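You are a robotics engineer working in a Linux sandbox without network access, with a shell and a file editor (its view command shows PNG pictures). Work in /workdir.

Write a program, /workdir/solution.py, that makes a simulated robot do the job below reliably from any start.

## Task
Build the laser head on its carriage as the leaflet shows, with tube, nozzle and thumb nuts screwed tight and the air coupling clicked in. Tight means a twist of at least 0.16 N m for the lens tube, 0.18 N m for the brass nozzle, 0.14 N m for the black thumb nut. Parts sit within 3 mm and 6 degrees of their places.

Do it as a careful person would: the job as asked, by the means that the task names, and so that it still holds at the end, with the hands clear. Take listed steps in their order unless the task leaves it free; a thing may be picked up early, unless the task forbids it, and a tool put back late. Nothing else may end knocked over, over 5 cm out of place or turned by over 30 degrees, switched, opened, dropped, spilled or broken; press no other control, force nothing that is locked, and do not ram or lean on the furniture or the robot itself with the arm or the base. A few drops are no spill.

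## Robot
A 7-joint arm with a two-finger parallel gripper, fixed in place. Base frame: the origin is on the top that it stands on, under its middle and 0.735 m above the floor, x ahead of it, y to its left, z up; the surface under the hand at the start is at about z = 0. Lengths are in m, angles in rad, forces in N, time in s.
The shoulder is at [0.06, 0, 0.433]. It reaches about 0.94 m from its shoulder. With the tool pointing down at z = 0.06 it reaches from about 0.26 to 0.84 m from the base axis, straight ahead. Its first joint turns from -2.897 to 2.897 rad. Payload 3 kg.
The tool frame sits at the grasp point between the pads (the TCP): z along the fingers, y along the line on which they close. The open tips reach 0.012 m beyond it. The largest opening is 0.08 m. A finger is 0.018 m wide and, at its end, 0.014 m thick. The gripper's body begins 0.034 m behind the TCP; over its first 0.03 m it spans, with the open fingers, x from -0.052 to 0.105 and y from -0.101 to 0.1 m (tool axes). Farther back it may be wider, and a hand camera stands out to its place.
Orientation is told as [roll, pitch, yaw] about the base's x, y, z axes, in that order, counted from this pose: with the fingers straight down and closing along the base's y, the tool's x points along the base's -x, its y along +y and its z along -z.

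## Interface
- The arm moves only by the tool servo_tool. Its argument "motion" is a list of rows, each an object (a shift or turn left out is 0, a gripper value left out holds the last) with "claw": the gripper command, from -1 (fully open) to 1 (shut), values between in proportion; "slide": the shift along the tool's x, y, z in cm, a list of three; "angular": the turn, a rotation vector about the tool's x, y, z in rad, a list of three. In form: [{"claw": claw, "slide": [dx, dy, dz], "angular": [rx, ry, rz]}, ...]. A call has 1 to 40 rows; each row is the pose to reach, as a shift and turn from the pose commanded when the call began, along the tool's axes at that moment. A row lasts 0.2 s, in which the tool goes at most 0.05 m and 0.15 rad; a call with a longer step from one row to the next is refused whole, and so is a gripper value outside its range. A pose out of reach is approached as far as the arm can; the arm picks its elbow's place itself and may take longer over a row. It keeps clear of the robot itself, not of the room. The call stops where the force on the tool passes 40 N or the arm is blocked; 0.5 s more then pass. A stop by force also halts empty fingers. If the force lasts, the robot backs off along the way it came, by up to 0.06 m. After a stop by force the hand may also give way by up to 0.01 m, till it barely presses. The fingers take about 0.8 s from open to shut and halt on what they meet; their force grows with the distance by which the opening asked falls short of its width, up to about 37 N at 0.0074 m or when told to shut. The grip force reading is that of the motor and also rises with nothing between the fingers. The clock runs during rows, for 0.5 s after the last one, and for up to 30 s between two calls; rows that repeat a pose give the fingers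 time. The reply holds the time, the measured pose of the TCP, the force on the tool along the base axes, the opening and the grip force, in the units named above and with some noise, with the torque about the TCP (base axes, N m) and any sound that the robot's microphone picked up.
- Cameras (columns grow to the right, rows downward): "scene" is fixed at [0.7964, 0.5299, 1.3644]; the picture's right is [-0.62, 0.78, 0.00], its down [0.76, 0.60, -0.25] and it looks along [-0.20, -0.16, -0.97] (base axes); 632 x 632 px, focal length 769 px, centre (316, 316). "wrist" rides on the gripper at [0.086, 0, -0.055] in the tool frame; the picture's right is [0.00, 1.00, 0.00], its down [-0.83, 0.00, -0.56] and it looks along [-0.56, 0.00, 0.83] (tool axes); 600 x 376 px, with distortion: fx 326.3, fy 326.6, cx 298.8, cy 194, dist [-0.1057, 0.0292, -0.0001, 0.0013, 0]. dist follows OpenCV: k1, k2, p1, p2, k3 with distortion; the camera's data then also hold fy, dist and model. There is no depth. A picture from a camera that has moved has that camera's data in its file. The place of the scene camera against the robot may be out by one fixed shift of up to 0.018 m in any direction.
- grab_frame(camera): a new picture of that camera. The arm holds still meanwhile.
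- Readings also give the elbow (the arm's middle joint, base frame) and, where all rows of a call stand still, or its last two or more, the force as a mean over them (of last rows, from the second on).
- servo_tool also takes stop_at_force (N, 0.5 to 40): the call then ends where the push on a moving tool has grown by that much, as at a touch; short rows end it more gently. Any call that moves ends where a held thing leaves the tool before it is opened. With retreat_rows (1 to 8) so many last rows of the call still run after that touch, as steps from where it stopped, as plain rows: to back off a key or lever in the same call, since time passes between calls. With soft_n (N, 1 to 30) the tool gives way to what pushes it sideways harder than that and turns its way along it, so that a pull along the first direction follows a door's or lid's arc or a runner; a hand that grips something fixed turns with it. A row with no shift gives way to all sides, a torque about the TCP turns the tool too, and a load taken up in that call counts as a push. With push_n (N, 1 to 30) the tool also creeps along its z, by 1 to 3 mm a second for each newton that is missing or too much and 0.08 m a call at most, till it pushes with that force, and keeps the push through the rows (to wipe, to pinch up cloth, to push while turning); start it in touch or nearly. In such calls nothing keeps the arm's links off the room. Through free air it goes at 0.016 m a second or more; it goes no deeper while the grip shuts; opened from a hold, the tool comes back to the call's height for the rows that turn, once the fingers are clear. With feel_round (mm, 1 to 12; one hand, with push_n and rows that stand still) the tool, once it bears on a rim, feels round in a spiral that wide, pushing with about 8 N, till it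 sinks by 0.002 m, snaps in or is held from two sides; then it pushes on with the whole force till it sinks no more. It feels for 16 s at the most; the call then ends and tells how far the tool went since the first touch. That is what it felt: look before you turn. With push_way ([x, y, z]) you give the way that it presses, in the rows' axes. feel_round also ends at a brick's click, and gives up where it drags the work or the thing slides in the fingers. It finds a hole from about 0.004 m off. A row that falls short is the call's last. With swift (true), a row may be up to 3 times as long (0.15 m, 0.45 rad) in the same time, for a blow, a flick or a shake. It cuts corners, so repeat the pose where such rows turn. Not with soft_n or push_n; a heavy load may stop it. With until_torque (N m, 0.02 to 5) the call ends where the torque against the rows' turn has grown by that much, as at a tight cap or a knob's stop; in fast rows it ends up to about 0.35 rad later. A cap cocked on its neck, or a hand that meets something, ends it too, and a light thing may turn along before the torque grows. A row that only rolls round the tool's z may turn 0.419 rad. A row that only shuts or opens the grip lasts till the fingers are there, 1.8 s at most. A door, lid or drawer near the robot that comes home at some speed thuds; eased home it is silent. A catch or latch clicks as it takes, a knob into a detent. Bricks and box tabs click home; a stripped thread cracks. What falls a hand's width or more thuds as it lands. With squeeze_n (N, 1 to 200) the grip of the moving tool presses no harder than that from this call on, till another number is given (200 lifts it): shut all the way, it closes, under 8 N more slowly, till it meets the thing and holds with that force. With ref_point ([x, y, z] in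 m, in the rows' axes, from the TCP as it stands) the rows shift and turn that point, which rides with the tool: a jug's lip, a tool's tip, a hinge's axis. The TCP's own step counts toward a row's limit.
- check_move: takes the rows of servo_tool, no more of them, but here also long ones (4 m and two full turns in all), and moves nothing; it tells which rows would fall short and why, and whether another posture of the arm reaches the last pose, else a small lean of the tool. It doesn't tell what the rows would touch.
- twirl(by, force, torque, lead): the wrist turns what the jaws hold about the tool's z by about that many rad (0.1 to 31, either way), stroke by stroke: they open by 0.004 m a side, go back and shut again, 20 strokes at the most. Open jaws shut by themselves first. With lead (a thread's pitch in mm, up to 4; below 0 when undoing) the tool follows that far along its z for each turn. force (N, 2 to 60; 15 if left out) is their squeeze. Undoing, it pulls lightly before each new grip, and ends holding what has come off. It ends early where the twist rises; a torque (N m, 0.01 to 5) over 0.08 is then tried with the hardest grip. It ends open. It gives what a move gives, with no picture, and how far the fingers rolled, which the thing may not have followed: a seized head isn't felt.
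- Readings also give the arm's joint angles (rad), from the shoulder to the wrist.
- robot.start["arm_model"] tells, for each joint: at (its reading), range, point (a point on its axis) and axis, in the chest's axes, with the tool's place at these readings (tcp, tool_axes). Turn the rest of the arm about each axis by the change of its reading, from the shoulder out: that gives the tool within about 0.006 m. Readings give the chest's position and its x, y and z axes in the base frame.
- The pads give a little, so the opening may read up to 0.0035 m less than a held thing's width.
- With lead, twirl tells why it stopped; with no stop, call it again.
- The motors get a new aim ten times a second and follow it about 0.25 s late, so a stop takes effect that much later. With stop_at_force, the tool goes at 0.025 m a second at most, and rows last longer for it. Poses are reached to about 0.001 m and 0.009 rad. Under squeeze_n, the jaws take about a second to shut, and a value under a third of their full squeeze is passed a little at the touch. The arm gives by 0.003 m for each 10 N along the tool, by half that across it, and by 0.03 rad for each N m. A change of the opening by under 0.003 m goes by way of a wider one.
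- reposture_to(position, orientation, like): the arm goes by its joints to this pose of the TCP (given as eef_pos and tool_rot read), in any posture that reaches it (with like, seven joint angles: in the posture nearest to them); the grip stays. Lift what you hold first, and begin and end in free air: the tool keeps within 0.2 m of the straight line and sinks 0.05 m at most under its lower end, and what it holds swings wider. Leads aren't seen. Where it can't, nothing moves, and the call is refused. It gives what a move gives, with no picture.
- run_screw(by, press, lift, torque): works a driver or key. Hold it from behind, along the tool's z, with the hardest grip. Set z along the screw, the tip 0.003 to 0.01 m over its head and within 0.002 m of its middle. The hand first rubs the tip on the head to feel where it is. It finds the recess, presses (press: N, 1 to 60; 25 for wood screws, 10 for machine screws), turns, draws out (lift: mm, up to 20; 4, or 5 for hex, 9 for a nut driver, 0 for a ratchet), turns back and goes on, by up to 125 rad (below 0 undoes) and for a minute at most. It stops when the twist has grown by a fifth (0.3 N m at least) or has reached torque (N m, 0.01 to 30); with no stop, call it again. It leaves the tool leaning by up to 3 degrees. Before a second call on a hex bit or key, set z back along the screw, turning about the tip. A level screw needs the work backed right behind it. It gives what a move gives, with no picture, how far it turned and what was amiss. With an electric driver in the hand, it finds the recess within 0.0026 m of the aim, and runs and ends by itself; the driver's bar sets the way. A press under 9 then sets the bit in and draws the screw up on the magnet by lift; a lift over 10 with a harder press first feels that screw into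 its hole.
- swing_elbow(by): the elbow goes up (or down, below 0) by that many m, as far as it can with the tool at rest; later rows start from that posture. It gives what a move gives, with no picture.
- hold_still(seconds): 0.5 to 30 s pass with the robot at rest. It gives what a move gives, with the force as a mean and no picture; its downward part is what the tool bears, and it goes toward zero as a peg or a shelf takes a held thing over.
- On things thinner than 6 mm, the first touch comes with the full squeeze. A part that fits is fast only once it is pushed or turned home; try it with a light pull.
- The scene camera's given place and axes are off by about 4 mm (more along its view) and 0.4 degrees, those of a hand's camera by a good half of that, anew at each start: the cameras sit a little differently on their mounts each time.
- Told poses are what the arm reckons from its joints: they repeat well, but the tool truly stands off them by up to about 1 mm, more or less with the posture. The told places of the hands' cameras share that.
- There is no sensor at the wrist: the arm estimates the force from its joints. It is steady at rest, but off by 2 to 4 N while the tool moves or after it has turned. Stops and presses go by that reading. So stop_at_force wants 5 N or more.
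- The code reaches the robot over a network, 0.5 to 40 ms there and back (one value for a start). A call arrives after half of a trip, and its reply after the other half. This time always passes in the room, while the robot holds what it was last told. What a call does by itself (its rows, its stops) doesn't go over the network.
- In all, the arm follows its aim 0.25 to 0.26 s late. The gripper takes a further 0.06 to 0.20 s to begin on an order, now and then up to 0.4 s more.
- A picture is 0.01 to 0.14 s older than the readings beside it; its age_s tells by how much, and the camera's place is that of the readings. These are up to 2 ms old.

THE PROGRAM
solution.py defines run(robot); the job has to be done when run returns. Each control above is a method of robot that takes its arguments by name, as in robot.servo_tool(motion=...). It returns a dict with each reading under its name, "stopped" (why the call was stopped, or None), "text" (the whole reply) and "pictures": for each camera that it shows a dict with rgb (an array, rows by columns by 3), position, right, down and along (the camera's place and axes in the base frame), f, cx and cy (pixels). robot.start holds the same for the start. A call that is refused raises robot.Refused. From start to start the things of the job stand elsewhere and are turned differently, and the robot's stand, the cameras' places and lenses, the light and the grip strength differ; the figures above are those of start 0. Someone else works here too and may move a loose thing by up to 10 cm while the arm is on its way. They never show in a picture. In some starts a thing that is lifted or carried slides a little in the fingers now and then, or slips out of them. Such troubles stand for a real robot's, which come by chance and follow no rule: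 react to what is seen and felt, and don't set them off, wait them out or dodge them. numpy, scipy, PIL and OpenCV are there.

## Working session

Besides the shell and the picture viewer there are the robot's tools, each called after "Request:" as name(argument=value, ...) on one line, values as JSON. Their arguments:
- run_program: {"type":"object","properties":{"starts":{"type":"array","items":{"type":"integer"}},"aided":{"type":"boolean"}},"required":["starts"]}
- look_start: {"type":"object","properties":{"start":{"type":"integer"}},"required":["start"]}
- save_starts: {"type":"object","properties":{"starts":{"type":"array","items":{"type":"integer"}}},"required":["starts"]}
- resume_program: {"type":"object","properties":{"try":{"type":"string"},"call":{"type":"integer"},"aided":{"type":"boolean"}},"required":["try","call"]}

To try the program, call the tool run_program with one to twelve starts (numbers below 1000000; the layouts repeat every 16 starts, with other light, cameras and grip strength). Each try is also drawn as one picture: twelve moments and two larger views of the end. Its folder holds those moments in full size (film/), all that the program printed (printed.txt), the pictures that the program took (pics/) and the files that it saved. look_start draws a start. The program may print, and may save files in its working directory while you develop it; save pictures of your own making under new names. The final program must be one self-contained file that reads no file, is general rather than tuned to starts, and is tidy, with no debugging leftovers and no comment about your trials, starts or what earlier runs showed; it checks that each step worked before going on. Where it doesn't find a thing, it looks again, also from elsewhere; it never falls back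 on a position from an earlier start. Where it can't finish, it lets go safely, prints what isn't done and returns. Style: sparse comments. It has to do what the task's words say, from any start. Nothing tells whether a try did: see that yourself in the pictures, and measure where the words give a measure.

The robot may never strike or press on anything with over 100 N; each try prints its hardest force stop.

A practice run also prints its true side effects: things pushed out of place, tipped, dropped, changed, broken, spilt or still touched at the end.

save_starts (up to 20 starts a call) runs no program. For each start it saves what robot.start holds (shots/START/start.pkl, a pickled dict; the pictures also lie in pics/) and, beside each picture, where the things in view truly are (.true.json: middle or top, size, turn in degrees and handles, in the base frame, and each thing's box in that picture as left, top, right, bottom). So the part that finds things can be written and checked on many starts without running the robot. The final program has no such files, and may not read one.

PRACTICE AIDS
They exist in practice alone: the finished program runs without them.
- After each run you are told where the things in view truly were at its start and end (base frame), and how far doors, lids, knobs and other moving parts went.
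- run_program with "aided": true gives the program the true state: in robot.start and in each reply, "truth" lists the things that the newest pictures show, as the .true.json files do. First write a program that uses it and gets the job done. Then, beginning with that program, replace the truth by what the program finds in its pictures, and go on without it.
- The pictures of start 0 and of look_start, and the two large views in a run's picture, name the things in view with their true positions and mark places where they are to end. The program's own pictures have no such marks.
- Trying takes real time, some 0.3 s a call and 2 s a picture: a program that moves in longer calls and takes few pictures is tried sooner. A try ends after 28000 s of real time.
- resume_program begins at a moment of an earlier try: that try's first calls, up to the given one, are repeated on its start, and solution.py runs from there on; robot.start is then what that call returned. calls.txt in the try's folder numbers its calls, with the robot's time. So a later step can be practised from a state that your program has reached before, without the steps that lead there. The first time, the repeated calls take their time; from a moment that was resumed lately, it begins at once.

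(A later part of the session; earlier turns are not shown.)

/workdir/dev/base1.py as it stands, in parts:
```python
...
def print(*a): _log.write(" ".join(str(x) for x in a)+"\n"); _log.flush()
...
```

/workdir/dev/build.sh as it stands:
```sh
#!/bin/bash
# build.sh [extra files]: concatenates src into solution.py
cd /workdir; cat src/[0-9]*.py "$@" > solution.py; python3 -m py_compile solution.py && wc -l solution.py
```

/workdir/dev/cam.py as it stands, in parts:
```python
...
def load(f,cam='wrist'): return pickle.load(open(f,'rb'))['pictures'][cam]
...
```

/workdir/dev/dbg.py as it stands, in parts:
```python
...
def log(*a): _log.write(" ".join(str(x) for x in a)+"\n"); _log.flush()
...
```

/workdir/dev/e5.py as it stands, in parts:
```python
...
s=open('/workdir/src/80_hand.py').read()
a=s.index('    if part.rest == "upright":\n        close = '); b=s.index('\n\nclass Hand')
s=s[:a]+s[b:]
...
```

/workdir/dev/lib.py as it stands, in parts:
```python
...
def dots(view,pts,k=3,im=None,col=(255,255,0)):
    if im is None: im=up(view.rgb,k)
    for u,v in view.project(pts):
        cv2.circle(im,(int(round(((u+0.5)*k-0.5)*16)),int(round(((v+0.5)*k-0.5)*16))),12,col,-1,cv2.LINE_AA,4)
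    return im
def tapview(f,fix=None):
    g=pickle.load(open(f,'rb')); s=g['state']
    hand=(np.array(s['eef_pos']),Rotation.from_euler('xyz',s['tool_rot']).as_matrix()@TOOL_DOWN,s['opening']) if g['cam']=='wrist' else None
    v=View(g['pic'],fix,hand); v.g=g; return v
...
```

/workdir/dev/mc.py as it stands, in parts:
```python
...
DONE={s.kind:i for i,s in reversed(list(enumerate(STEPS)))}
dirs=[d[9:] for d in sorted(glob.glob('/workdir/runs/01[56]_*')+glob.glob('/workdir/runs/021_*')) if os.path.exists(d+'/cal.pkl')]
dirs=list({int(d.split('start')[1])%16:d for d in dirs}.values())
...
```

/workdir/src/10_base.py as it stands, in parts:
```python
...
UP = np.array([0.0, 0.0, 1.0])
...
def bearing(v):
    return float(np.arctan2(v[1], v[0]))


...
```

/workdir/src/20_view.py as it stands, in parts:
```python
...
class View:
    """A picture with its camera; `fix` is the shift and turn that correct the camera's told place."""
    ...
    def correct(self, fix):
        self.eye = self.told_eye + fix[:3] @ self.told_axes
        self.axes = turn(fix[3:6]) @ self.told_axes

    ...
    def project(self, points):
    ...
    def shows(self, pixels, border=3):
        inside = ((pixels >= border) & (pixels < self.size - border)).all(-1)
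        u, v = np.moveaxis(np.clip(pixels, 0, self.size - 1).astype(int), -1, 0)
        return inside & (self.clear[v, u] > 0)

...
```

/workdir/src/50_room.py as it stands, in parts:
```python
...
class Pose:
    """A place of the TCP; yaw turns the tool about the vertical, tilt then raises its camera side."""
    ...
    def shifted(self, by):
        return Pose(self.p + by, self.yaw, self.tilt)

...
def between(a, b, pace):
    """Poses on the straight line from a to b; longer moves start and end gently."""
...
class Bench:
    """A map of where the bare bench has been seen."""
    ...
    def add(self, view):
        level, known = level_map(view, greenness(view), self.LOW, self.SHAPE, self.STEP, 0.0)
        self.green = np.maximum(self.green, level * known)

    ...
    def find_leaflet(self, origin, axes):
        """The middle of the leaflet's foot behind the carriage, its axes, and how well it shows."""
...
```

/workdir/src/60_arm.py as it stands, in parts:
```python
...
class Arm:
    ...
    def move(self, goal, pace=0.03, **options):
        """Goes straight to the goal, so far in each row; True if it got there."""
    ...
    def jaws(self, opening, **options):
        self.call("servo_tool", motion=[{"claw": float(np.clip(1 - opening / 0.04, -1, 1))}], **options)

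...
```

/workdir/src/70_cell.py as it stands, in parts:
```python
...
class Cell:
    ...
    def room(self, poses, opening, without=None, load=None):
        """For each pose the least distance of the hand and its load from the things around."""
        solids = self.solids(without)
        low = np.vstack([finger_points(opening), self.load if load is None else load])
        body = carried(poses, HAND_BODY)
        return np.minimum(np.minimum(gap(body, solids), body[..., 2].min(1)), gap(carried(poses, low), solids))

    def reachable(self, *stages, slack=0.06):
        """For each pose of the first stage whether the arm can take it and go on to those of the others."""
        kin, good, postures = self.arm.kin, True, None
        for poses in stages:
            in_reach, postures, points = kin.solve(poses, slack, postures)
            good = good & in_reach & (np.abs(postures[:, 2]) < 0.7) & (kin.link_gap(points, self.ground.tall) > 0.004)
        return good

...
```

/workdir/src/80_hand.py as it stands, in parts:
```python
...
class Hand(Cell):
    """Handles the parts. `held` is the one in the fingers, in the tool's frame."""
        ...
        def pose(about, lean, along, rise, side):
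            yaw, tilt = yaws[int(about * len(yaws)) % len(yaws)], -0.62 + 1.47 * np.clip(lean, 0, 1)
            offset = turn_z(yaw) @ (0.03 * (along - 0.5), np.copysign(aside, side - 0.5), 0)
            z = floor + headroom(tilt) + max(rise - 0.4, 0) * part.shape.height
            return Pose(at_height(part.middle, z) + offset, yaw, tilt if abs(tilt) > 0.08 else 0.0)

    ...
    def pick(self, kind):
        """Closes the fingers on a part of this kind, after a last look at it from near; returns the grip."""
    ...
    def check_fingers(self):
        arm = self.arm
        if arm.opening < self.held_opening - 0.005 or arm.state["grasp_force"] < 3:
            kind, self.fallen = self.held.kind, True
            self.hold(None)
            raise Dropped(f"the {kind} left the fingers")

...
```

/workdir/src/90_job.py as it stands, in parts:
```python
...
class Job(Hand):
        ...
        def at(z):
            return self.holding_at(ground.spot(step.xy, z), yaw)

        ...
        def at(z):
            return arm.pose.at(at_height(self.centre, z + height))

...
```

```bash
cd /workdir; cat > dev/droptest.py <<'E'

_pick=Hand.pick; _dropped=set(); _rng=np.random.default_rng(SEED)
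def _pick_and_drop(s,kind):
    g=_pick(s,kind); tag=s.robot.tag
    if tag not in _dropped and tag not in SKIP:
        _dropped.add(tag); arm=s.arm; up=arm.pose.shifted(0.05*UP)
        for tilt in (_rng.choice([0.9,0.7,-0.6]),0.5,-0.5,up.tilt):
            goal=Pose(up.p,up.yaw,tilt)
            if s.room(between(up,goal,0.01)+[up],0.06).min()>0.008 and s.reachable([goal])[0]: break
        arm.move(up); arm.move(goal); arm.jaws(s.held_opening+0.02); arm.jaws(0)
        log('  ! LET FALL',kind,round(float(goal.tilt),2))
        s.check_fingers()
    return g
Hand.pick=_pick_and_drop
E
echo "SEED=1; SKIP=('left spacer','left wheel')" > dev/cfg.py; dev/build.sh dev/dbg.py dev/main.py dev/cfg.py dev/droptest.py
```

```text
2049 solution.py
```

Request:
run_program(starts=[53,54], aided=true)

```text
start 53: the program ran to its end; ended at 1328 s after 414 calls; force stops 0; side effects: none; picture: runs/025_start53/film.png
truly, at the start (base frame, m): blue mirror slide middle [0.469, 0.36, 0.018], turned 21.0 degrees; red dot pointer middle [0.547, 0.246, 0.017], turned -35.0 degrees; mounted lens middle [0.348, 0.107, 0.008], turned 3.0 degrees; red seal ring middle [0.117, 0.352, 0.004], turned 106.0 degrees; steel spacer middle [0.462, 0.467, 0.005], turned -132.0 degrees; white guide wheel middle [0.746, 0.215, 0.006], turned -83.0 degrees; steel spacer middle [0.523, 0.197, 0.005], turned 78.0 degrees; white guide wheel middle [0.665, 0.162, 0.006], turned 45.0 degrees; air coupling middle [0.635, 0.326, 0.015], turned -24.0 degrees; lens tube middle [0.252, 0.221, 0.018], turned 87.0 degrees; brass nozzle middle [0.353, 0.205, 0.021], turned -41.0 degrees; black thumb nut middle [0.535, 0.342, 0.007], turned -117.0 degrees; black thumb nut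 middle [0.688, 0.358, 0.007], turned 144.0 degrees; drilled block middle [0.59, 0.41, 0.008], turned 0.0 degrees; leaflet middle [0.36, 0.602, 0.133], turned -1.0 degrees
truly, at the end (base frame, m): blue mirror slide middle [0.469, 0.36, 0.018], turned 21.0 degrees; red dot pointer middle [0.547, 0.246, 0.017], turned -35.0 degrees; mounted lens middle [0.348, 0.107, 0.008], turned 3.0 degrees; red seal ring middle [0.117, 0.352, 0.004], turned 106.0 degrees; steel spacer middle [0.408, 0.28, 0.039], turned -137.0 degrees; white guide wheel middle [0.408, 0.28, 0.05], turned -69.0 degrees; steel spacer middle [0.332, 0.28, 0.039], turned 103.0 degrees; white guide wheel middle [0.332, 0.28, 0.05], turned 73.0 degrees; air coupling middle [0.635, 0.326, 0.015], turned -24.0 degrees; lens tube middle [0.252, 0.221, 0.018], turned 87.0 degrees; brass nozzle middle [0.353, 0.205, 0.021], turned -41.0 degrees; black thumb nut middle [0.449, 0.344, 0.015], turned -159.0 degrees; black thumb nut middle [0.332, 0.28, 0.062], turned -178.0 degrees; drilled block middle [0.59, 0.41, 0.008], turned 0.0 degrees; leaflet middle [0.36, 0.602, 0.133], turned -1.0 degrees
Stopped: the nut could not be picked up. Not fitted: right thumb nut, air coupling, pointer, mirror slide, lens tube, lens, seal ring, nozzle.

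start 54: the program ran to its end; ended at 2149 s after 865 calls; force stops 6, the hardest at 52 N; side effects: none; picture: runs/025_start54/film.png
truly, at the start (base frame, m): blue mirror slide middle [0.741, 0.232, 0.018], turned -168.0 degrees; red dot pointer middle [0.425, -0.065, 0.017], turned 24.0 degrees; mounted lens middle [0.63, 0.025, 0.008], turned 125.0 degrees; red seal ring middle [0.644, 0.385, 0.004], turned -105.0 degrees; steel spacer middle [0.451, -0.041, 0.005], turned -80.0 degrees; white guide wheel middle [0.371, -0.033, 0.006], turned -162.0 degrees; steel spacer middle [0.297, 0.057, 0.005], turned 170.0 degrees; white guide wheel middle [0.576, -0.052, 0.006], turned -106.0 degrees; air coupling middle [0.246, -0.078, 0.015], turned -13.0 degrees; lens tube middle [0.358, 0.267, 0.018], turned 79.0 degrees; brass nozzle middle [0.49, 0.214, 0.021], turned -155.0 degrees; black thumb nut middle [0.398, 0.038, 0.007], turned 79.0 degrees; black thumb nut middle [0.206, -0.18, 0.007], turned -174.0 degrees
truly, at the end (base frame, m): blue mirror slide middle [0.575, 0.095, 0.06], turned -135.0 degrees; red dot pointer middle [0.523, 0.023, 0.059], turned 109.0 degrees; white guide wheel middle [0.529, 0.133, 0.05], turned -105.0 degrees; white guide wheel middle [0.475, 0.079, 0.05], turned 110.0 degrees; air coupling middle [0.504, 0.042, 0.065], turned -21.0 degrees; lens tube middle [0.544, 0.064, 0.078], turned -129.0 degrees; brass nozzle middle [0.544, 0.064, 0.11], turned 162.0 degrees; black thumb nut middle [0.475, 0.079, 0.062], turned -180.0 degrees; black thumb nut middle [0.529, 0.133, 0.062], turned 46.0 degrees; leaflet middle [0.738, -0.121, 0.133], turned -131.0 degrees; drilled block middle [0.438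, -0.141, 0.008], turned -135.0 degrees
```

```bash
cd /workdir; for s in 53 54; do echo == $s; grep -E "^(STEP|TOOK|PUT|TAKEBACK|FAST.*False|  !|  grip)" runs/025_start$s/log.txt | sed -E 's/^TOOK (\w+) .*/T/; s/^  grip \w+ \[[^]]*\] (\w+) tw \S+ tilt (\S+) open \S+ then \S+ (\w+)/g:\1,\2/; s/^  ! check_fingers.*//; s/^  ! (pick|insert) Dropped.*//; s/^  ! no grip.*\] /NOGRIP:/; s/^  ! LET FALL \w+/FALL/; s/^PUT \w+/P/' | cut -c1-50 | tr '\n' ' ' | sed 's/ STEP/\nSTEP/g; s/  */ /g' | cut -c1-700; echo; done; grep -E "passe|40 N|backed" runs/025_start54/log.txt | sed 's/ q \[[^]]*\]//' | cut -c1-250
```

```text
== 53
STEP left spacer call 13 g:upright,0.00 T
STEP right spacer call 32 g:upright,0.00 T FALL 0.5 g:upright,0.00 T
STEP left wheel call 65 g:upright,0.00 T
STEP right wheel call 83 g:upright,0.00 T FALL 0.5 g:upright,0.00 T
STEP left thumb nut call 117 g:upright,0.00 g:upright,0.00 g:upright,0.00 T FALL -0.6 g:upright,0.00 T
STEP right thumb nut call 162 g:upright,0.00 g:upright,0.00 g:upright,0.00 g:upright,0.00 NOGRIP:upright NOGRIP:upright NOGRIP:inverted ! pick Trouble the nut could not be picked up NOGRIP:upright NOGRIP:upright NOGRIP:upright ! pick Trouble the nut could not be picked up NOGRIP:upright NOGRIP:upright NOGRIP:inverted ! pick Trouble the nut could not be picked up NOGRIP:inverted NOGRIP:upright NOGRIP:upright ! pick Trouble the nut could not be picked up g:upright,0.12 g:upright,0.12 NOGRIP:upright g:upright,0.11 g:upright,-0.10 NOGRIP:inverted NOGRIP:upright ! pick Trouble the nut could not be picked up g:upright,-0.12 NOGRIP:upright NOGRIP:upright NOGRIP:inverted ! pick Trouble the nut could

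== 54
STEP left spacer call 32 g:upright,0.00 T
STEP right spacer call 51 g:upright,-0.20 T FALL -0.5 g:lying,0.90 T P -0.62 upright ! travel Trouble a move ended early (out of reac ! put_down Trouble a move ended early (out of re P -0.62 upright ! travel Trouble a move ended early (out of reac ! put_down Trouble a move ended early (out of re P -0.62 upright g:upright,0.00 T
STEP left wheel call 98 g:upright,0.00 T
STEP right wheel call 117 g:upright,0.00 T FALL 0.7 g:upright,0.82 g:lying,0.11 g:upright,-0.20 T P -0.2 upright g:upright,0.00 T
STEP left thumb nut call 196 g:upright,0.00 T FALL 0.5 g:upright,0.20 T P 0.2 upright g:upright,0.00 T
STEP right thumb nut call 240 g:upright,0.00 g:inverted,0.90 T FALL -0.6 g:upright,0.00 g:inverted,0.90 g:upright,0.00 g:inverted,0.90 g:upright,0.00 g:inverted,0.90 g:upright,0.00 g:inverted,0.90 g:upright,0.00 g:inverted,0.90 ! pick Trouble the nut could not be picked up g:upright,0.00 g:upright,0.00 g:inverted,0.90 T P -0.62 lying ! travel Trouble a move ended early (out of reac ! put_down Trouble a move ended early (out of re P -0.62 upright g:upright,0.00 T FAST right thumb nut False ! travel Trouble a move ended early (stopped in g:upright,0.00 T
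STEP air coupling call 494 g:upright,0.20 T FALL 0.9 g:lying,0.00 T P 0.0 lying g:lying,0.90 T P -0.62 upright g:upright,0.00 T
STEP pointer call 552 g:upright,0.00 T FALL 0.9 g:lying,0.00 T P 0.0 lying g:lying,0.90 T P -0.62 upright ! travel Trouble a move ended early (out of reac ! put_down Trouble a move ended early (out of re P -0.62 upright ! travel Trouble a move ended early (out of reac ! put_down Trouble a move ended early (out of re P -0.62 upright ! travel Trouble a move ended early (out of reac ! put_down Trouble a move ended early (out of re P -0.62 upright g:upright,0.00 T
STEP mirror slide call 613 g:upright,0.00 T FALL -0.6 g:lying,-0.20 T P -0.2 lying g:lying,0.90 T P -0.62 upright g:upright,0.00 T
STEP lens tube call 672 g:upright,0.00 T FALL 0.5 g:lying,0.90 T P -0.62 upright ! travel Trouble a move ended early (out of reac ! put_down Trouble a move ended early (out of re P -0.62 upright g:upright,0.00 T
STEP lens call 718 g:upright,0.00 T FALL 0.0 g:upright,0.00 T
STEP seal ring call 753 g:upright,0.00 T FALL 0.9 g:upright,0.00 T
STEP nozzle call 788 g:upright,0.00 T FALL -0.6 g:upright,0.00 T 

  #360 twirl 0 {'by': 31, 'lead': 1.0, 'force': 15, 'torque': 0.25200000000000006} 926.8 [0.4742, 0.079, 0.0679] [-0.002, 0.007, 0.618] F [-1.5, -1.5, 0.0] o 0.0055 21.1 ['stops so far: 1, the hardest at 40 N', 'stopped: the force on the tool passed 
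  #361 servo 1  928.0 [0.4742, 0.0789, 0.0679] [0.004, 0.004, 0.625] F [-11.9, 7.5, 3.2] o 0.0055 27.4 ['stops so far: 1, the hardest at 40 N']
  #362 twirl 0 {'by': 31, 'lead': 1.0, 'force': 28, 'torque': 0.25200000000000006} 934.6 [0.4742, 0.0811, 0.0685] [0.0, 0.0, -0.926] F [-1.3, -4.5, 1.1] o 0.0055 26.6 ['stops so far: 2, the hardest at 40 N', 'stopped: the force on the tool passed its
  #363 servo 1  935.4 [0.4742, 0.081, 0.0685] [-0.002, 0.007, -0.923] F [-12.5, 10.0, 4.2] o 0.0055 27.2 ['stops so far: 2, the hardest at 40 N']
  #364 twirl 0 {'by': 31, 'lead': 1.0, 'force': 28, 'torque': 0.22400000000000003} 938.4 [0.4743, 0.0811, 0.0685] [0.0, 0.003, -1.037] F [-1.7, -5.7, -0.1] o 0.0055 26.9 ['stops so far: 3, the hardest at 40 N', 'stopped: the force on the tool passed 
  #365 servo 1  939.1 [0.4743, 0.0811, 0.0685] [-0.002, 0.009, -1.033] F [-11.3, 8.0, 2.7] o 0.0055 26.8 ['stops so far: 3, the hardest at 40 N']
  #366 twirl 0 {'by': 31, 'lead': 1.0, 'force': 28, 'torque': 0.196} 942.7 [0.4747, 0.0814, 0.0685] [0.002, 0.005, -1.304] F [0.1, -5.0, 0.9] o 0.0055 26.9 ['stops so far: 4, the hardest at 40 N', 'stopped: the force on the tool passed its limit at 4
  #367 servo 4  943.8 [0.4747, 0.0814, 0.0689] [0.0, 0.007, -1.306] F [-0.1, -5.0, 0.3] o 0.0055 27.2 ['stops so far: 5, the hardest at 52 N', 'stopped in row 4: the force on the tool passed its limit at 52 N (the readings are from after the stop); t
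  #418 servo 1  1063.6 [0.3956, -0.4639, 0.1546] [0.0, 0.3, 2.198] F [-2.3, 6.5, -3.3] o 0.0799 0.0 ['stops so far: 6, the hardest at 52 N', 'stopped in row 1: the force on the tool passed its limit at 40 N (the readings are from after the stop); the
  ! travel Trouble a move ended early (stopped in row 1: the force on the tool passed its limit at 40 N (the readings are from after the stop); the commanded pose is now the measured one)
```

```bash
cd /workdir; n=$(grep -n "STEP right thumb" runs/025_start53/log.txt | cut -d: -f1); sed -n "$n,$((n+95))p" runs/025_start53/log.txt | grep -vE "servo|repos" | sed -E 's/(^  saw).*(nut[^ ]*\(0\.[45][^)]*\)).*/\1 \2/; s/ picture wrist.*//' | cut -c1-110 | paste -sd' ' | sed 's/  */ /g' | fold -w 220; grep ^MAP runs/025_start53/log.txt | cut -c1-100
```

```text
STEP right thumb nut call 162 #165 saw nozzle(0.353 0.204 t1.13 v1.50) tube(0.251 0.220 t1.23 v1.50) lens(0.347 0.106 t0.67 v1.20) #167 saw nozzle(0.352 0.204 t1.22 v1.50) lens(0.346 0.106 t1.19 v1.50) pointer(0.545 0.24
5 t1.16 v1.50) tube(0.25 #169 saw nut(0.447 0.347 t0.83 v0.28) grip nut [0.4471 0.347 0.028 ] upright tw -36 tilt 0.00 open 0.036 then 0.00 upright #172 saw pointer(0.544 0.246 t1.29 v1.50) #175 saw nut(0.447 0.344 t1.12
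 v0.55) grip nut [0.4479 0.3443 0.0283] upright tw 145 tilt 0.00 open 0.036 then 0.00 upright #178 saw nozzle(0.351 0.204 t1.05 v1.50) slide(0.468 0.360 t1.03 v1.50) lens(0.346 0.106 t1.14 v1.50) #181 saw nut(0.449 0.344
 t0.76 v0.16) grip nut [0.4485 0.3444 0.0284] upright tw 146 tilt 0.00 open 0.036 then 0.00 upright #184 saw nozzle(0.352 0.204 t1.04 v1.50) slide(0.468 0.360 t1.05 v1.50) lens(0.346 0.106 t1.29 v1.50) #187 saw nut(0.555
 0.509 t0.53 v-0.02) #189 saw lens(0.355 0.211 t0.77 v0.22) slide/inverted(0.468 0.355 t0.53 v-0.02) nut(0.325 0.211 t0.57 v0.02) coup #191 saw pointer(0.546 0.246 t1.29 v1.50) coupling(0.634 0.326 t1.15 v1.50) coupling/
inverted(0.565 0.507 t0.56 v #193 saw nut/inverted(0.447 0.342 t0.62 v0.10) #195 saw nozzle(0.352 0.204 t1.09 v1.50) tube(0.251 0.220 t1.17 v1.50) ring(0.116 0.351 t1.24 v1.50) lens(0.347 0 #197 saw pointer(0.546 0.245 t
1.10 v1.50) #200 saw #203 saw #207 saw ring(0.115 0.351 t1.28 v1.50) coupling/inverted(0.152 0.513 t0.60 v0.05) #210 saw #218 saw #226 saw lens(0.347 0.107 t0.95 v1.50) #228 saw tube(0.251 0.221 t1.17 v1.50) tube/inverte
d(-0.080 0.055 t0.68 v0.13) tube/inverted(-0.103 0.107 t0.52 v #231 saw 
MAP [0.3685 0.3137 0.    ] 0.008324172700702239 [ 0.0022  0.0002 -0.0031 -0.0001 -0.0005  0.0018] Tr
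```

```bash
cd /workdir; grep -B7 -m1 "travel Trouble a move ended early (out" runs/025_start54/log.txt | cut -c1-330; echo; grep -B3 "travel Trouble a move ended early (out" runs/025_start54/log.txt | grep -E "  #|REF" | sed 's/ F \[[^]]*\]//' | cut -c1-250 | tail -8; echo; awk '/  #415 /,/  #421 /' runs/025_start54/log.txt | cut -c1-200
```

```text
TOOK spacer [0.2808 0.0537 0.008 ] [-3.0947  0.     11.5331] open 0.0148 [('spacer', [0.529, 0.133, 0.039], 0, -64.0), ('spacer', [0.281, 0.053, 0.008], 90, 103.0)]
PUT spacer -0.62 upright
  #73 servo 4  149.6 [0.2876, 0.0549, 0.0675] [0.003, 0.899, 0.26] F [-1.5, -1.4, -0.7] o 0.0148 27.0 q [0.6, 0.0, 2.5, -0.0, 0.9, 0.0] 
  REFUSED reposture_to {'position': [0.3574421842367358, 0.16776330667774741, 0.06499585792478615], 'orientation': [0.0, -0.62, 1.3081247395252469], 'like': [0.294377130025083, 0.5146403789040018, 0.08991190269353348, 2.622352061929673, 2.238347863010039, 0.5810619897707503, -3.179801155837824]} it found no way there; nothing mo
  REFUSED reposture_to {'position': [0.3513657388841588, 0.14516456478555725, 0.06499585792478615], 'orientation': [0.0, -0.62, 1.3081247395252469], 'like': [0.22824193348917576, 0.5060521074076333, 0.08795732302213642, 2.655729168092909, 2.196103252846285, 0.5952365612099767, -3.2100595074840554]} it found no way there; nothing
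  REFUSED reposture_to {'position': [0.3574421842367358, 0.16776330667774741, 0.07999585792478615], 'orientation': [0.0, -0.62, 1.3081247395252469], 'like': [0.3028404687360889, 0.4575597372793206, 0.09077296315550187, 2.6513323075245827, 2.2126277587773817, 0.5674169305743728, -3.13523531546399]} it found no way there; nothing 
  REFUSED reposture_to {'position': [0.3485851194177827, 0.1348232388992999, 0.07999585792478615], 'orientation': [0.0, -0.62, 1.3081247395252469], 'like': [0.20510892846161194, 0.44303440860538085, 0.08789862184738646, 2.700118062189863, 2.147711469617165, 0.588238075267933, -3.1766837515306094]} it found no way there; nothing 
  ! travel Trouble a move ended early (out of reach)

  #588 servo 5  1562.7 [0.402, -0.043, 0.167] [0.004, 0.9, 2.157] o 0.0108 27.3 q [0.2, -0.2, 2.8, -1.9, 0.8, -0.2] ['stops so far: 6, the hardest at 52 N']
  REFUSED reposture_to {'position': [0.39948855587110155, -0.044444380818216875, 0.1678653921039774], 'orientation': [-1.1102230246251565e-16, -0.6199999999999999, 1.1097207366673452], 'like': [-0.3359881745976221, 0.12612591525938993, 0.066800310535
  REFUSED reposture_to {'position': [0.39948855587110155, -0.044444380818216875, 0.23786539210397742], 'orientation': [-1.1102230246251565e-16, -0.6199999999999999, 1.1097207366673452], 'like': [-0.36001156107262167, -0.15569169079679043, 0.065899660
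  REFUSED reposture_to {'position': [0.39948855587110155, -0.044444380818216875, 0.3378653921039774], 'orientation': [-1.1102230246251565e-16, -0.6199999999999999, 1.1097207366673452], 'like': [-0.42709738991616136, -0.4967868494497918, 0.06486890556
  REFUSED reposture_to {'position': [0.35660898869370117, -0.13075780295282274, 0.1678653921039774], 'orientation': [-1.1102230246251565e-16, -0.6199999999999999, 1.1097207366673452], 'like': [-0.6535578745331391, 0.12323797469237409, 0.0573897203252
  REFUSED reposture_to {'position': [0.44259883560307867, 0.3373166750549964, 0.08342780706542645], 'orientation': [0.0, -0.6199999999999999, 1.2254999372848667], 'like': [0.5616912705430748, 0.6393489151908041, 0.1566719392683569, 2.187640023022834,
  REFUSED reposture_to {'position': [0.4341414086427756, 0.3138047022602076, 0.06842780706542645], 'orientation': [0.0, -0.6199999999999999, 1.2254999372848667], 'like': [0.5200065429919334, 0.6523713901740268, 0.15405271437764564, 2.2306684562873924
  REFUSED reposture_to {'position': [0.44259883560307867, 0.3373166750549964, 0.10342780706542645], 'orientation': [0.0, -0.6199999999999999, 1.2254999372848667], 'like': [0.5689194602935462, 0.5824628998726853, 0.15861588155063094, 2.219370410587618

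  #415 repos 0  1056.3 [0.223, -0.0568, 0.1376] [-0.001, 0.004, 2.81] F [-1.3, 4.0, -4.3] o 0.0799 0.1 q [0.2, 0.1, 3.0, -2.3, 0.0, -1.2] ['stops so far: 5, the hardest at 52 N']
  #416 picture wrist right thumb nut
  saw tube/lying(-0.057 -0.228 t0.56 v0.01) coupling(0.247 -0.078 t1.14 v1.50) nut(-0.027 -0.263 t0.54 v-0.01)
  #417 repos 0  1062.7 [0.3943, -0.4615, 0.1636] [0.0, 0.295, 2.199] F [-1.7, 6.2, -3.6] o 0.0799 0.1 q [0.5, 0.0, 2.3, -0.1, 0.0, -3.1] ['stops so far: 5, the hardest at 52 N']
  #418 servo 1  1063.6 [0.3956, -0.4639, 0.1546] [0.0, 0.3, 2.198] F [-2.3, 6.5, -3.3] o 0.0799 0.0 q [0.5, 0.0, 2.3, -0.1, 0.0, -3.1] ['stops so far: 6, the hardest at 52 N', 'stopped in row 1: the f
  ! travel Trouble a move ended early (stopped in row 1: the force on the tool passed its limit at 40 N (the readings are from after the stop); the commanded pose is now the measured one)
  #419 servo 1  1064.7 [0.3941, -0.4618, 0.1649] [0.0, 0.295, 2.197] F [-1.3, 3.0, -3.6] o 0.0799 0.0 q [0.5, 0.0, 2.3, -0.1, 0.0, -3.1] ['stops so far: 6, the hardest at 52 N']
  #420 repos 0  1065.9 [0.3818, -0.4063, 0.1375] [0.0, 0.239, 2.353] F [-0.5, 6.0, -3.1] o 0.0799 0.0 q [0.5, 0.1, 2.4, 0.2, -0.0, -3.5] ['stops so far: 6, the hardest at 52 N']
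  #421 repos 0  1068.3 [0.5386, -0.1146, 0.08] [-0.004, 0.085, -2.939] F [-0.7, 4.5, -2.6] o 0.0799 0.2 q [0.6, 0.1, 2.4, -0.1, 0.1, -3.5] ['stops so far: 6, the hardest at 52 N']
```

```bash
cd /workdir/dev; cat > t31.py <<'E'
from lib import *
d='/workdir/runs/025_start54'; cal=pickle.load(open(d+'/cal.pkl','rb')); o,F=cal['origin'],cal['frame']
print(o,np.degrees(bearing(F[:,0])))
best=[]
for f in sorted(glob.glob(d+'/g*.pkl')):
    v=tapview(f); v.correct(cal['fix'])
    P=o+np.array([[x,0.37,z] for x in np.arange(0.25,0.7,0.05) for z in (0,0.1,0.2)])@F.T
    best.append((v.shows(v.project(P)).mean(),f))
best.sort(reverse=True); print(best[:4])
ims=[]
for s,f in best[:4]:
    v=tapview(f); v.correct(cal['fix']); im=v.rgb.copy()
    for y,z,c in ((0.39,0,(255,0,0)),(0.39,0.2,(255,255,0)),(0.35,0.2,(0,255,255))):
        P=o+np.array([[x,y,z] for x in np.arange(-0.7,0.7,0.02)])@F.T; P=P[v.shows(v.project(P))]
        if len(P): im=dots(v,P,1,im,c)
    ims.append(im); print(((v.eye-o)@F).round(2))
cv2.imwrite('../v/a.png',np.vstack([np.hstack(ims[:2]),np.hstack(ims[2:])])[...,::-1])
E
python3 t31.py
```

```text
[0.527  0.0826 0.    ] -135.10262724978838
[(np.float64(0.5185185185185185), '/workdir/runs/025_start54/g0021.pkl'), (np.float64(0.3333333333333333), '/workdir/runs/025_start54/g0439.pkl'), (np.float64(0.14814814814814814), '/workdir/runs/025_start54/g0459.pkl'), (np.float64(0.07407407407407407), '/workdir/runs/025_start54/g0535.pkl')]
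[0.3  0.31 0.31]
[0.45 0.35 0.22]
[0.4  0.25 0.15]
[0.41 0.04 0.14]
```

View /workdir/v/a.png

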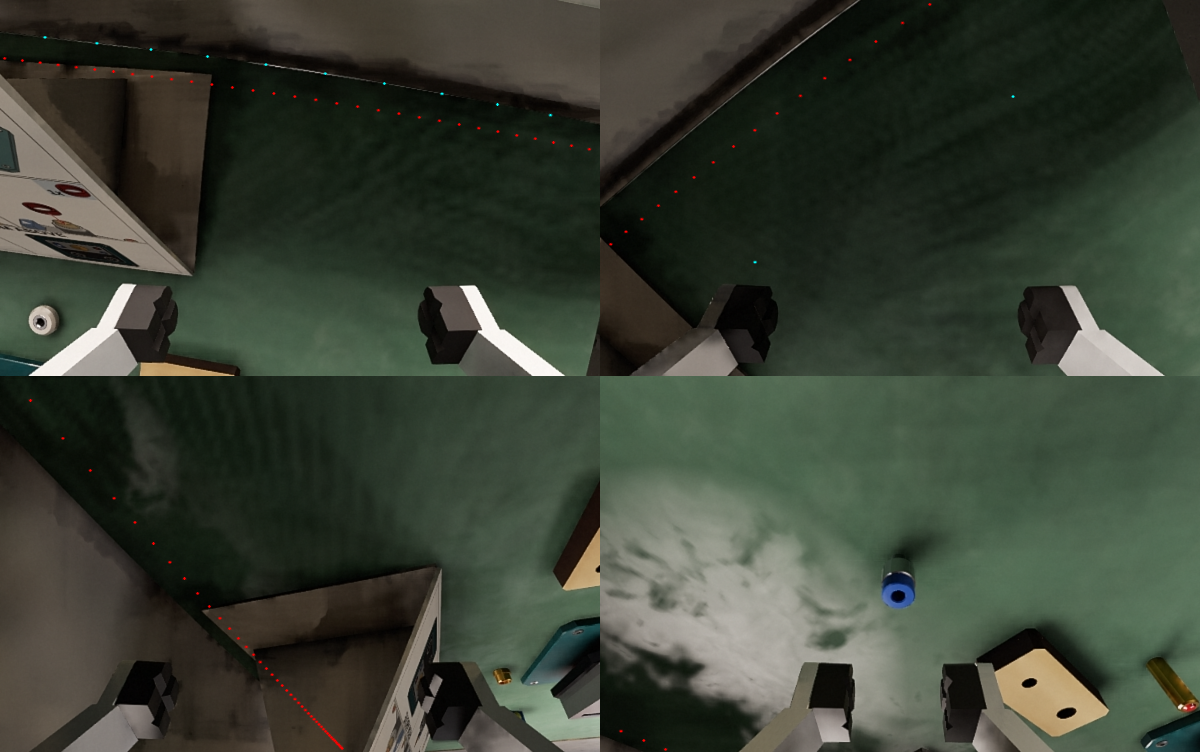

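```bash
cd /workdir/dev; cat > t32.py <<'E'
from lib import *
dirs=[d for d in sorted(glob.glob('/workdir/runs/01[056]_*')+glob.glob('/workdir/runs/02*')) if os.path.exists(d+'/cal.pkl') and 'green' in pickle.load(open(d+'/cal.pkl','rb'))]
dirs=list({int(d.split('start')[1])%16:d for d in dirs}.items()); ims=[]
for k,d in sorted(dirs):
    cal=pickle.load(open(d+'/cal.pkl','rb')); o,F=cal['origin'],cal['frame']; b=Bench(); b.green=cal['green']
    foot,fr,_=b.find_leaflet(o,F)
    x,y=np.meshgrid(np.arange(-0.8,0.8,0.005),np.arange(0.6,-0.6,-0.005)); G=b.at(o+np.stack([x,y,0*x],-1)@F.T)
    rows=(G>0.6).sum(1); top=y[np.argmax(rows>12),0]; bot=y[len(rows)-1-np.argmax(rows[::-1]>12),0]
    print(k,'yaw %.0f'%np.degrees(bearing(F[:,0])),'foot',((foot-o)@F)[:2].round(3),'green y %.3f .. %.3f'%(bot,top),'robot',((-o)@F)[:2].round(2))
    ims.append((G*255).astype(np.uint8))
while len(ims)%4: ims.append(0*ims[0])
cv2.imwrite('../v/a.png',np.vstack([np.hstack(ims[i:i+4]) for i in range(0,len(ims),4)]))
E
python3 t32.py
```

```text
0 yaw 180 foot [-0.09   0.198] green y -0.440 .. 0.420 robot [0.48 0.14]
1 yaw 0 foot [-0.066  0.178] green y -0.445 .. 0.425 robot [-0.47 -0.21]
2 yaw -135 foot [-0.09   0.178] green y -0.445 .. 0.415 robot [0.53 0.14]
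3 yaw 135 foot [-0.018  0.182] green y -0.440 .. 0.425 robot [0.53 0.14]
4 yaw -180 foot [0.038 0.174] green y -0.445 .. 0.555 robot [0.48 0.18]
5 yaw 0 foot [-0.01   0.194] green y -0.440 .. 0.540 robot [-0.37 -0.31]
6 yaw -135 foot [-0.002  0.194] green y -0.445 .. 0.420 robot [ 0.43 -0.31]
7 yaw -90 foot [-0.026  0.186] green y -0.445 .. 0.530 robot [ 0.43 -0.31]
8 yaw -135 foot [0.006 0.182] green y -0.445 .. 0.410 robot [ 0.53 -0.32]
9 yaw -135 foot [0.022 0.166] green y -0.445 .. 0.410 robot [ 0.48 -0.07]
10 yaw -90 foot [0.102 0.162] green y -0.445 .. 0.480 robot [ 0.53 -0.31]
11 yaw -135 foot [0.062 0.186] green y -0.440 .. 0.600 robot [ 0.48 -0.17]
12 yaw -180 foot [-0.002  0.182] green y -0.445 .. 0.395 robot [0.48 0.19]
13 yaw 135 foot [0.046 0.206] green y -0.440 .. 0.565 robot [0.48 0.08]
14 yaw 180 foot [0.078 0.142] green y -0.445 .. 0.505 robot [0.53 0.14]
15 yaw -180 foot [0.062 0.198] green y -0.445 .. 0.445 robot [0.53 0.24]
```

View /workdir/v/a.png

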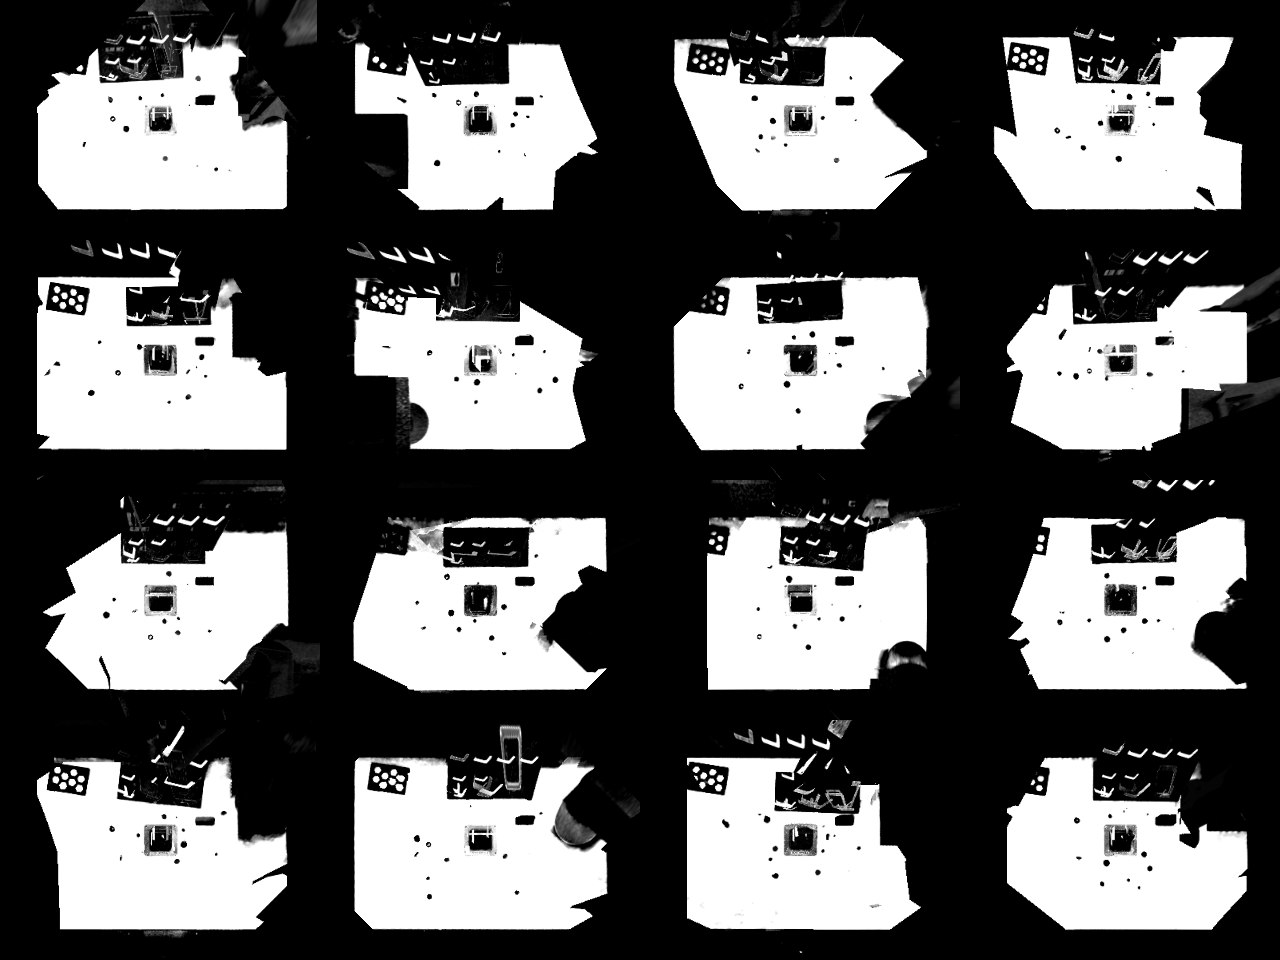

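```bash
cd /workdir/dev; cat > t33.py <<'E'
from lib import *
best=[]
for d in sorted(glob.glob('/workdir/runs/02[3-5]*')+glob.glob('/workdir/runs/016*')):
  if not os.path.exists(d+'/cal.pkl'): continue
  cal=pickle.load(open(d+'/cal.pkl','rb')); o,F=cal['origin'],cal['frame']
  for f in sorted(glob.glob(d+'/g*.pkl')):
    g=pickle.load(open(f,'rb')); p=g['pic']
    if g['cam']!='wrist': continue
    P=o+np.array([[x,0.37,0.22] for x in np.r_[np.arange(0.3,0.9,0.05),-np.arange(0.3,0.9,0.05)]])@F.T
    c=(P-p['position'])@np.array([p['right'],p['down'],p['along']]).T
    n=((c[:,2]>0.05)&(abs(c[:,0])<0.85*c[:,2])&(abs(c[:,1])<0.5*c[:,2])).sum()
    if n>3: best.append((n,f,((np.array(p['position'])-o)@F).round(2)))
best.sort(key=lambda b:-b[0]); pick=[]
for b in best:
    if all(np.linalg.norm(b[2][1:]-c[2][1:])>0.1 for c in pick): pick.append(b)
ims=[]
for n,f,e in pick[:4]:
    cal=pickle.load(open(os.path.dirname(f)+'/cal.pkl','rb')); o,F=cal['origin'],cal['frame']
    v=tapview(f); v.correct(cal['fix']); im=v.rgb.copy(); print(f[-22:],e)
    for y,z,c in ((0.415,0,(255,0,0)),(0.36,0.22,(255,0,255)),(0.36,0.18,(0,255,255))):
        P=o+np.array([[x,y,z] for x in np.arange(-0.9,0.9,0.02)])@F.T; P=P[v.shows(v.project(P),0)]
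        if len(P): im=dots(v,P,1,im,c)
    ims.append(im)
while len(ims)<4: ims.append(0*ims[0])
cv2.imwrite('../v/a.png',np.vstack([np.hstack(ims[:2]),np.hstack(ims[2:])])[...,::-1])
E
python3 t33.py
```

```text
Traceback (most recent call last):
  File "/workdir/dev/t33.py", line 24, in <module>
    while len(ims)<4: ims.append(0*ims[0])
                                   ~~~^^^
IndexError: list index out of range
```

View /workdir/v/a.png

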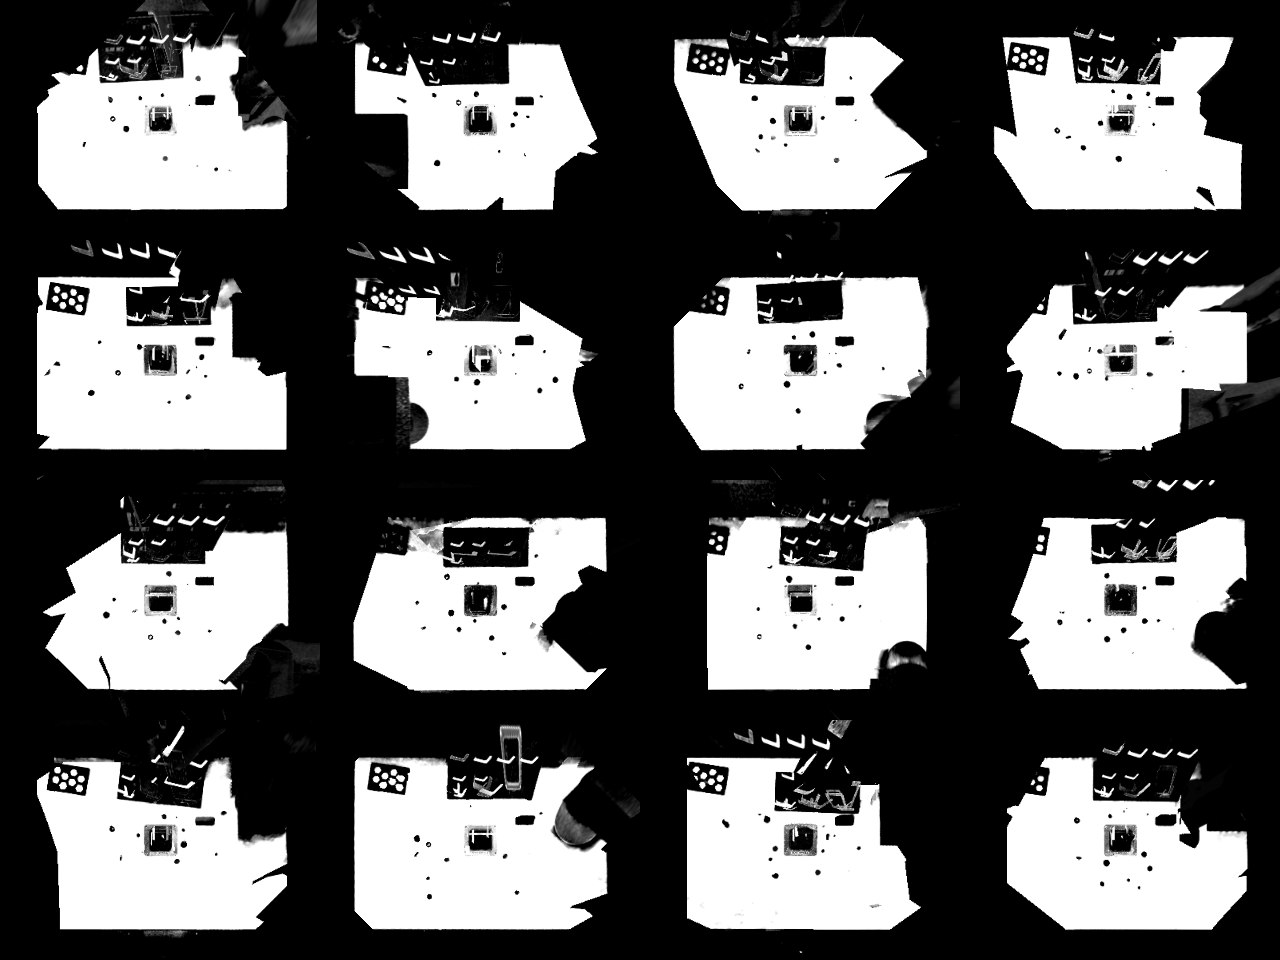

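```bash
cd /workdir/dev; cat > t33.py <<'E'
from lib import *
dirs=[d for d in sorted(glob.glob('/workdir/runs/01[56]_*')+glob.glob('/workdir/runs/02*')) if os.path.exists(d+'/cal.pkl')]
dirs=dict({int(d.split('start')[1])%16:d for d in dirs}.items()); L=[]
for k,d in sorted(dirs.items()):
    cal=pickle.load(open(d+'/cal.pkl','rb')); o,F=cal['origin'],cal['frame']
    p=json.load(open(d+'/pics/000_scene.json')); p['rgb']=cv2.imread(d+'/pics/000_scene.png')[...,::-1].copy()
    v=View(p); P=o+np.array([[x,0.37,0.22] for x in np.arange(-0.9,0.9,0.02)])@F.T
    L.append((v.shows(v.project(P)).sum(),k,((v.eye-o)@F).round(2),v,o,F))
print([(l[0],l[1],l[2][1:].tolist()) for l in L if l[0]>10])
L=sorted([l for l in L if l[0]>20],key=lambda l:l[2][1]); ims=[]
for n,k,e,v,o,F in (L[0],L[-1]):
    # strip: rows = assumed y at z=0.22 plane
    x,y=np.meshgrid(np.arange(-0.8,0.8,0.002),np.arange(0.56,0.26,-0.002))
    px=v.project(o+np.stack([x,y,0*x+0.22],-1)@F.T).astype(np.float32)
    im=cv2.remap(v.rgb,px[...,0],px[...,1],cv2.INTER_LINEAR)
    for yy in (0.3,0.35,0.4,0.45,0.5): r=int(round((0.56-yy)/0.002)); im[r,::8]=(255,0,255); cv2.putText(im,str(yy),(0,r),0,0.4,(255,255,0))
    ims.append(im); print(k,e)
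cv2.imwrite('../v/a.png',np.vstack(ims)[...,::-1])
E
python3 t33.py
```

```text
[(np.int64(17), 0, [-0.39, 1.36]), (np.int64(27), 1, [-0.34, 1.01]), (np.int64(16), 2, [-0.35, 1.0]), (np.int64(51), 4, [-0.43, 0.67]), (np.int64(36), 5, [-0.24, 0.6]), (np.int64(39), 6, [-0.23, 1.04]), (np.int64(58), 7, [-0.56, 0.88]), (np.int64(18), 8, [-0.22, 0.96]), (np.int64(40), 9, [-0.45, 1.37]), (np.int64(28), 10, [-0.43, 1.03]), (np.int64(48), 11, [-0.78, 0.83]), (np.int64(36), 12, [-0.47, 1.31]), (np.int64(54), 14, [-0.76, 0.91]), (np.int64(23), 15, [-0.3, 0.99])]
11 [-0.78 -0.78  0.83]
6 [ 0.04 -0.23  1.04]
```

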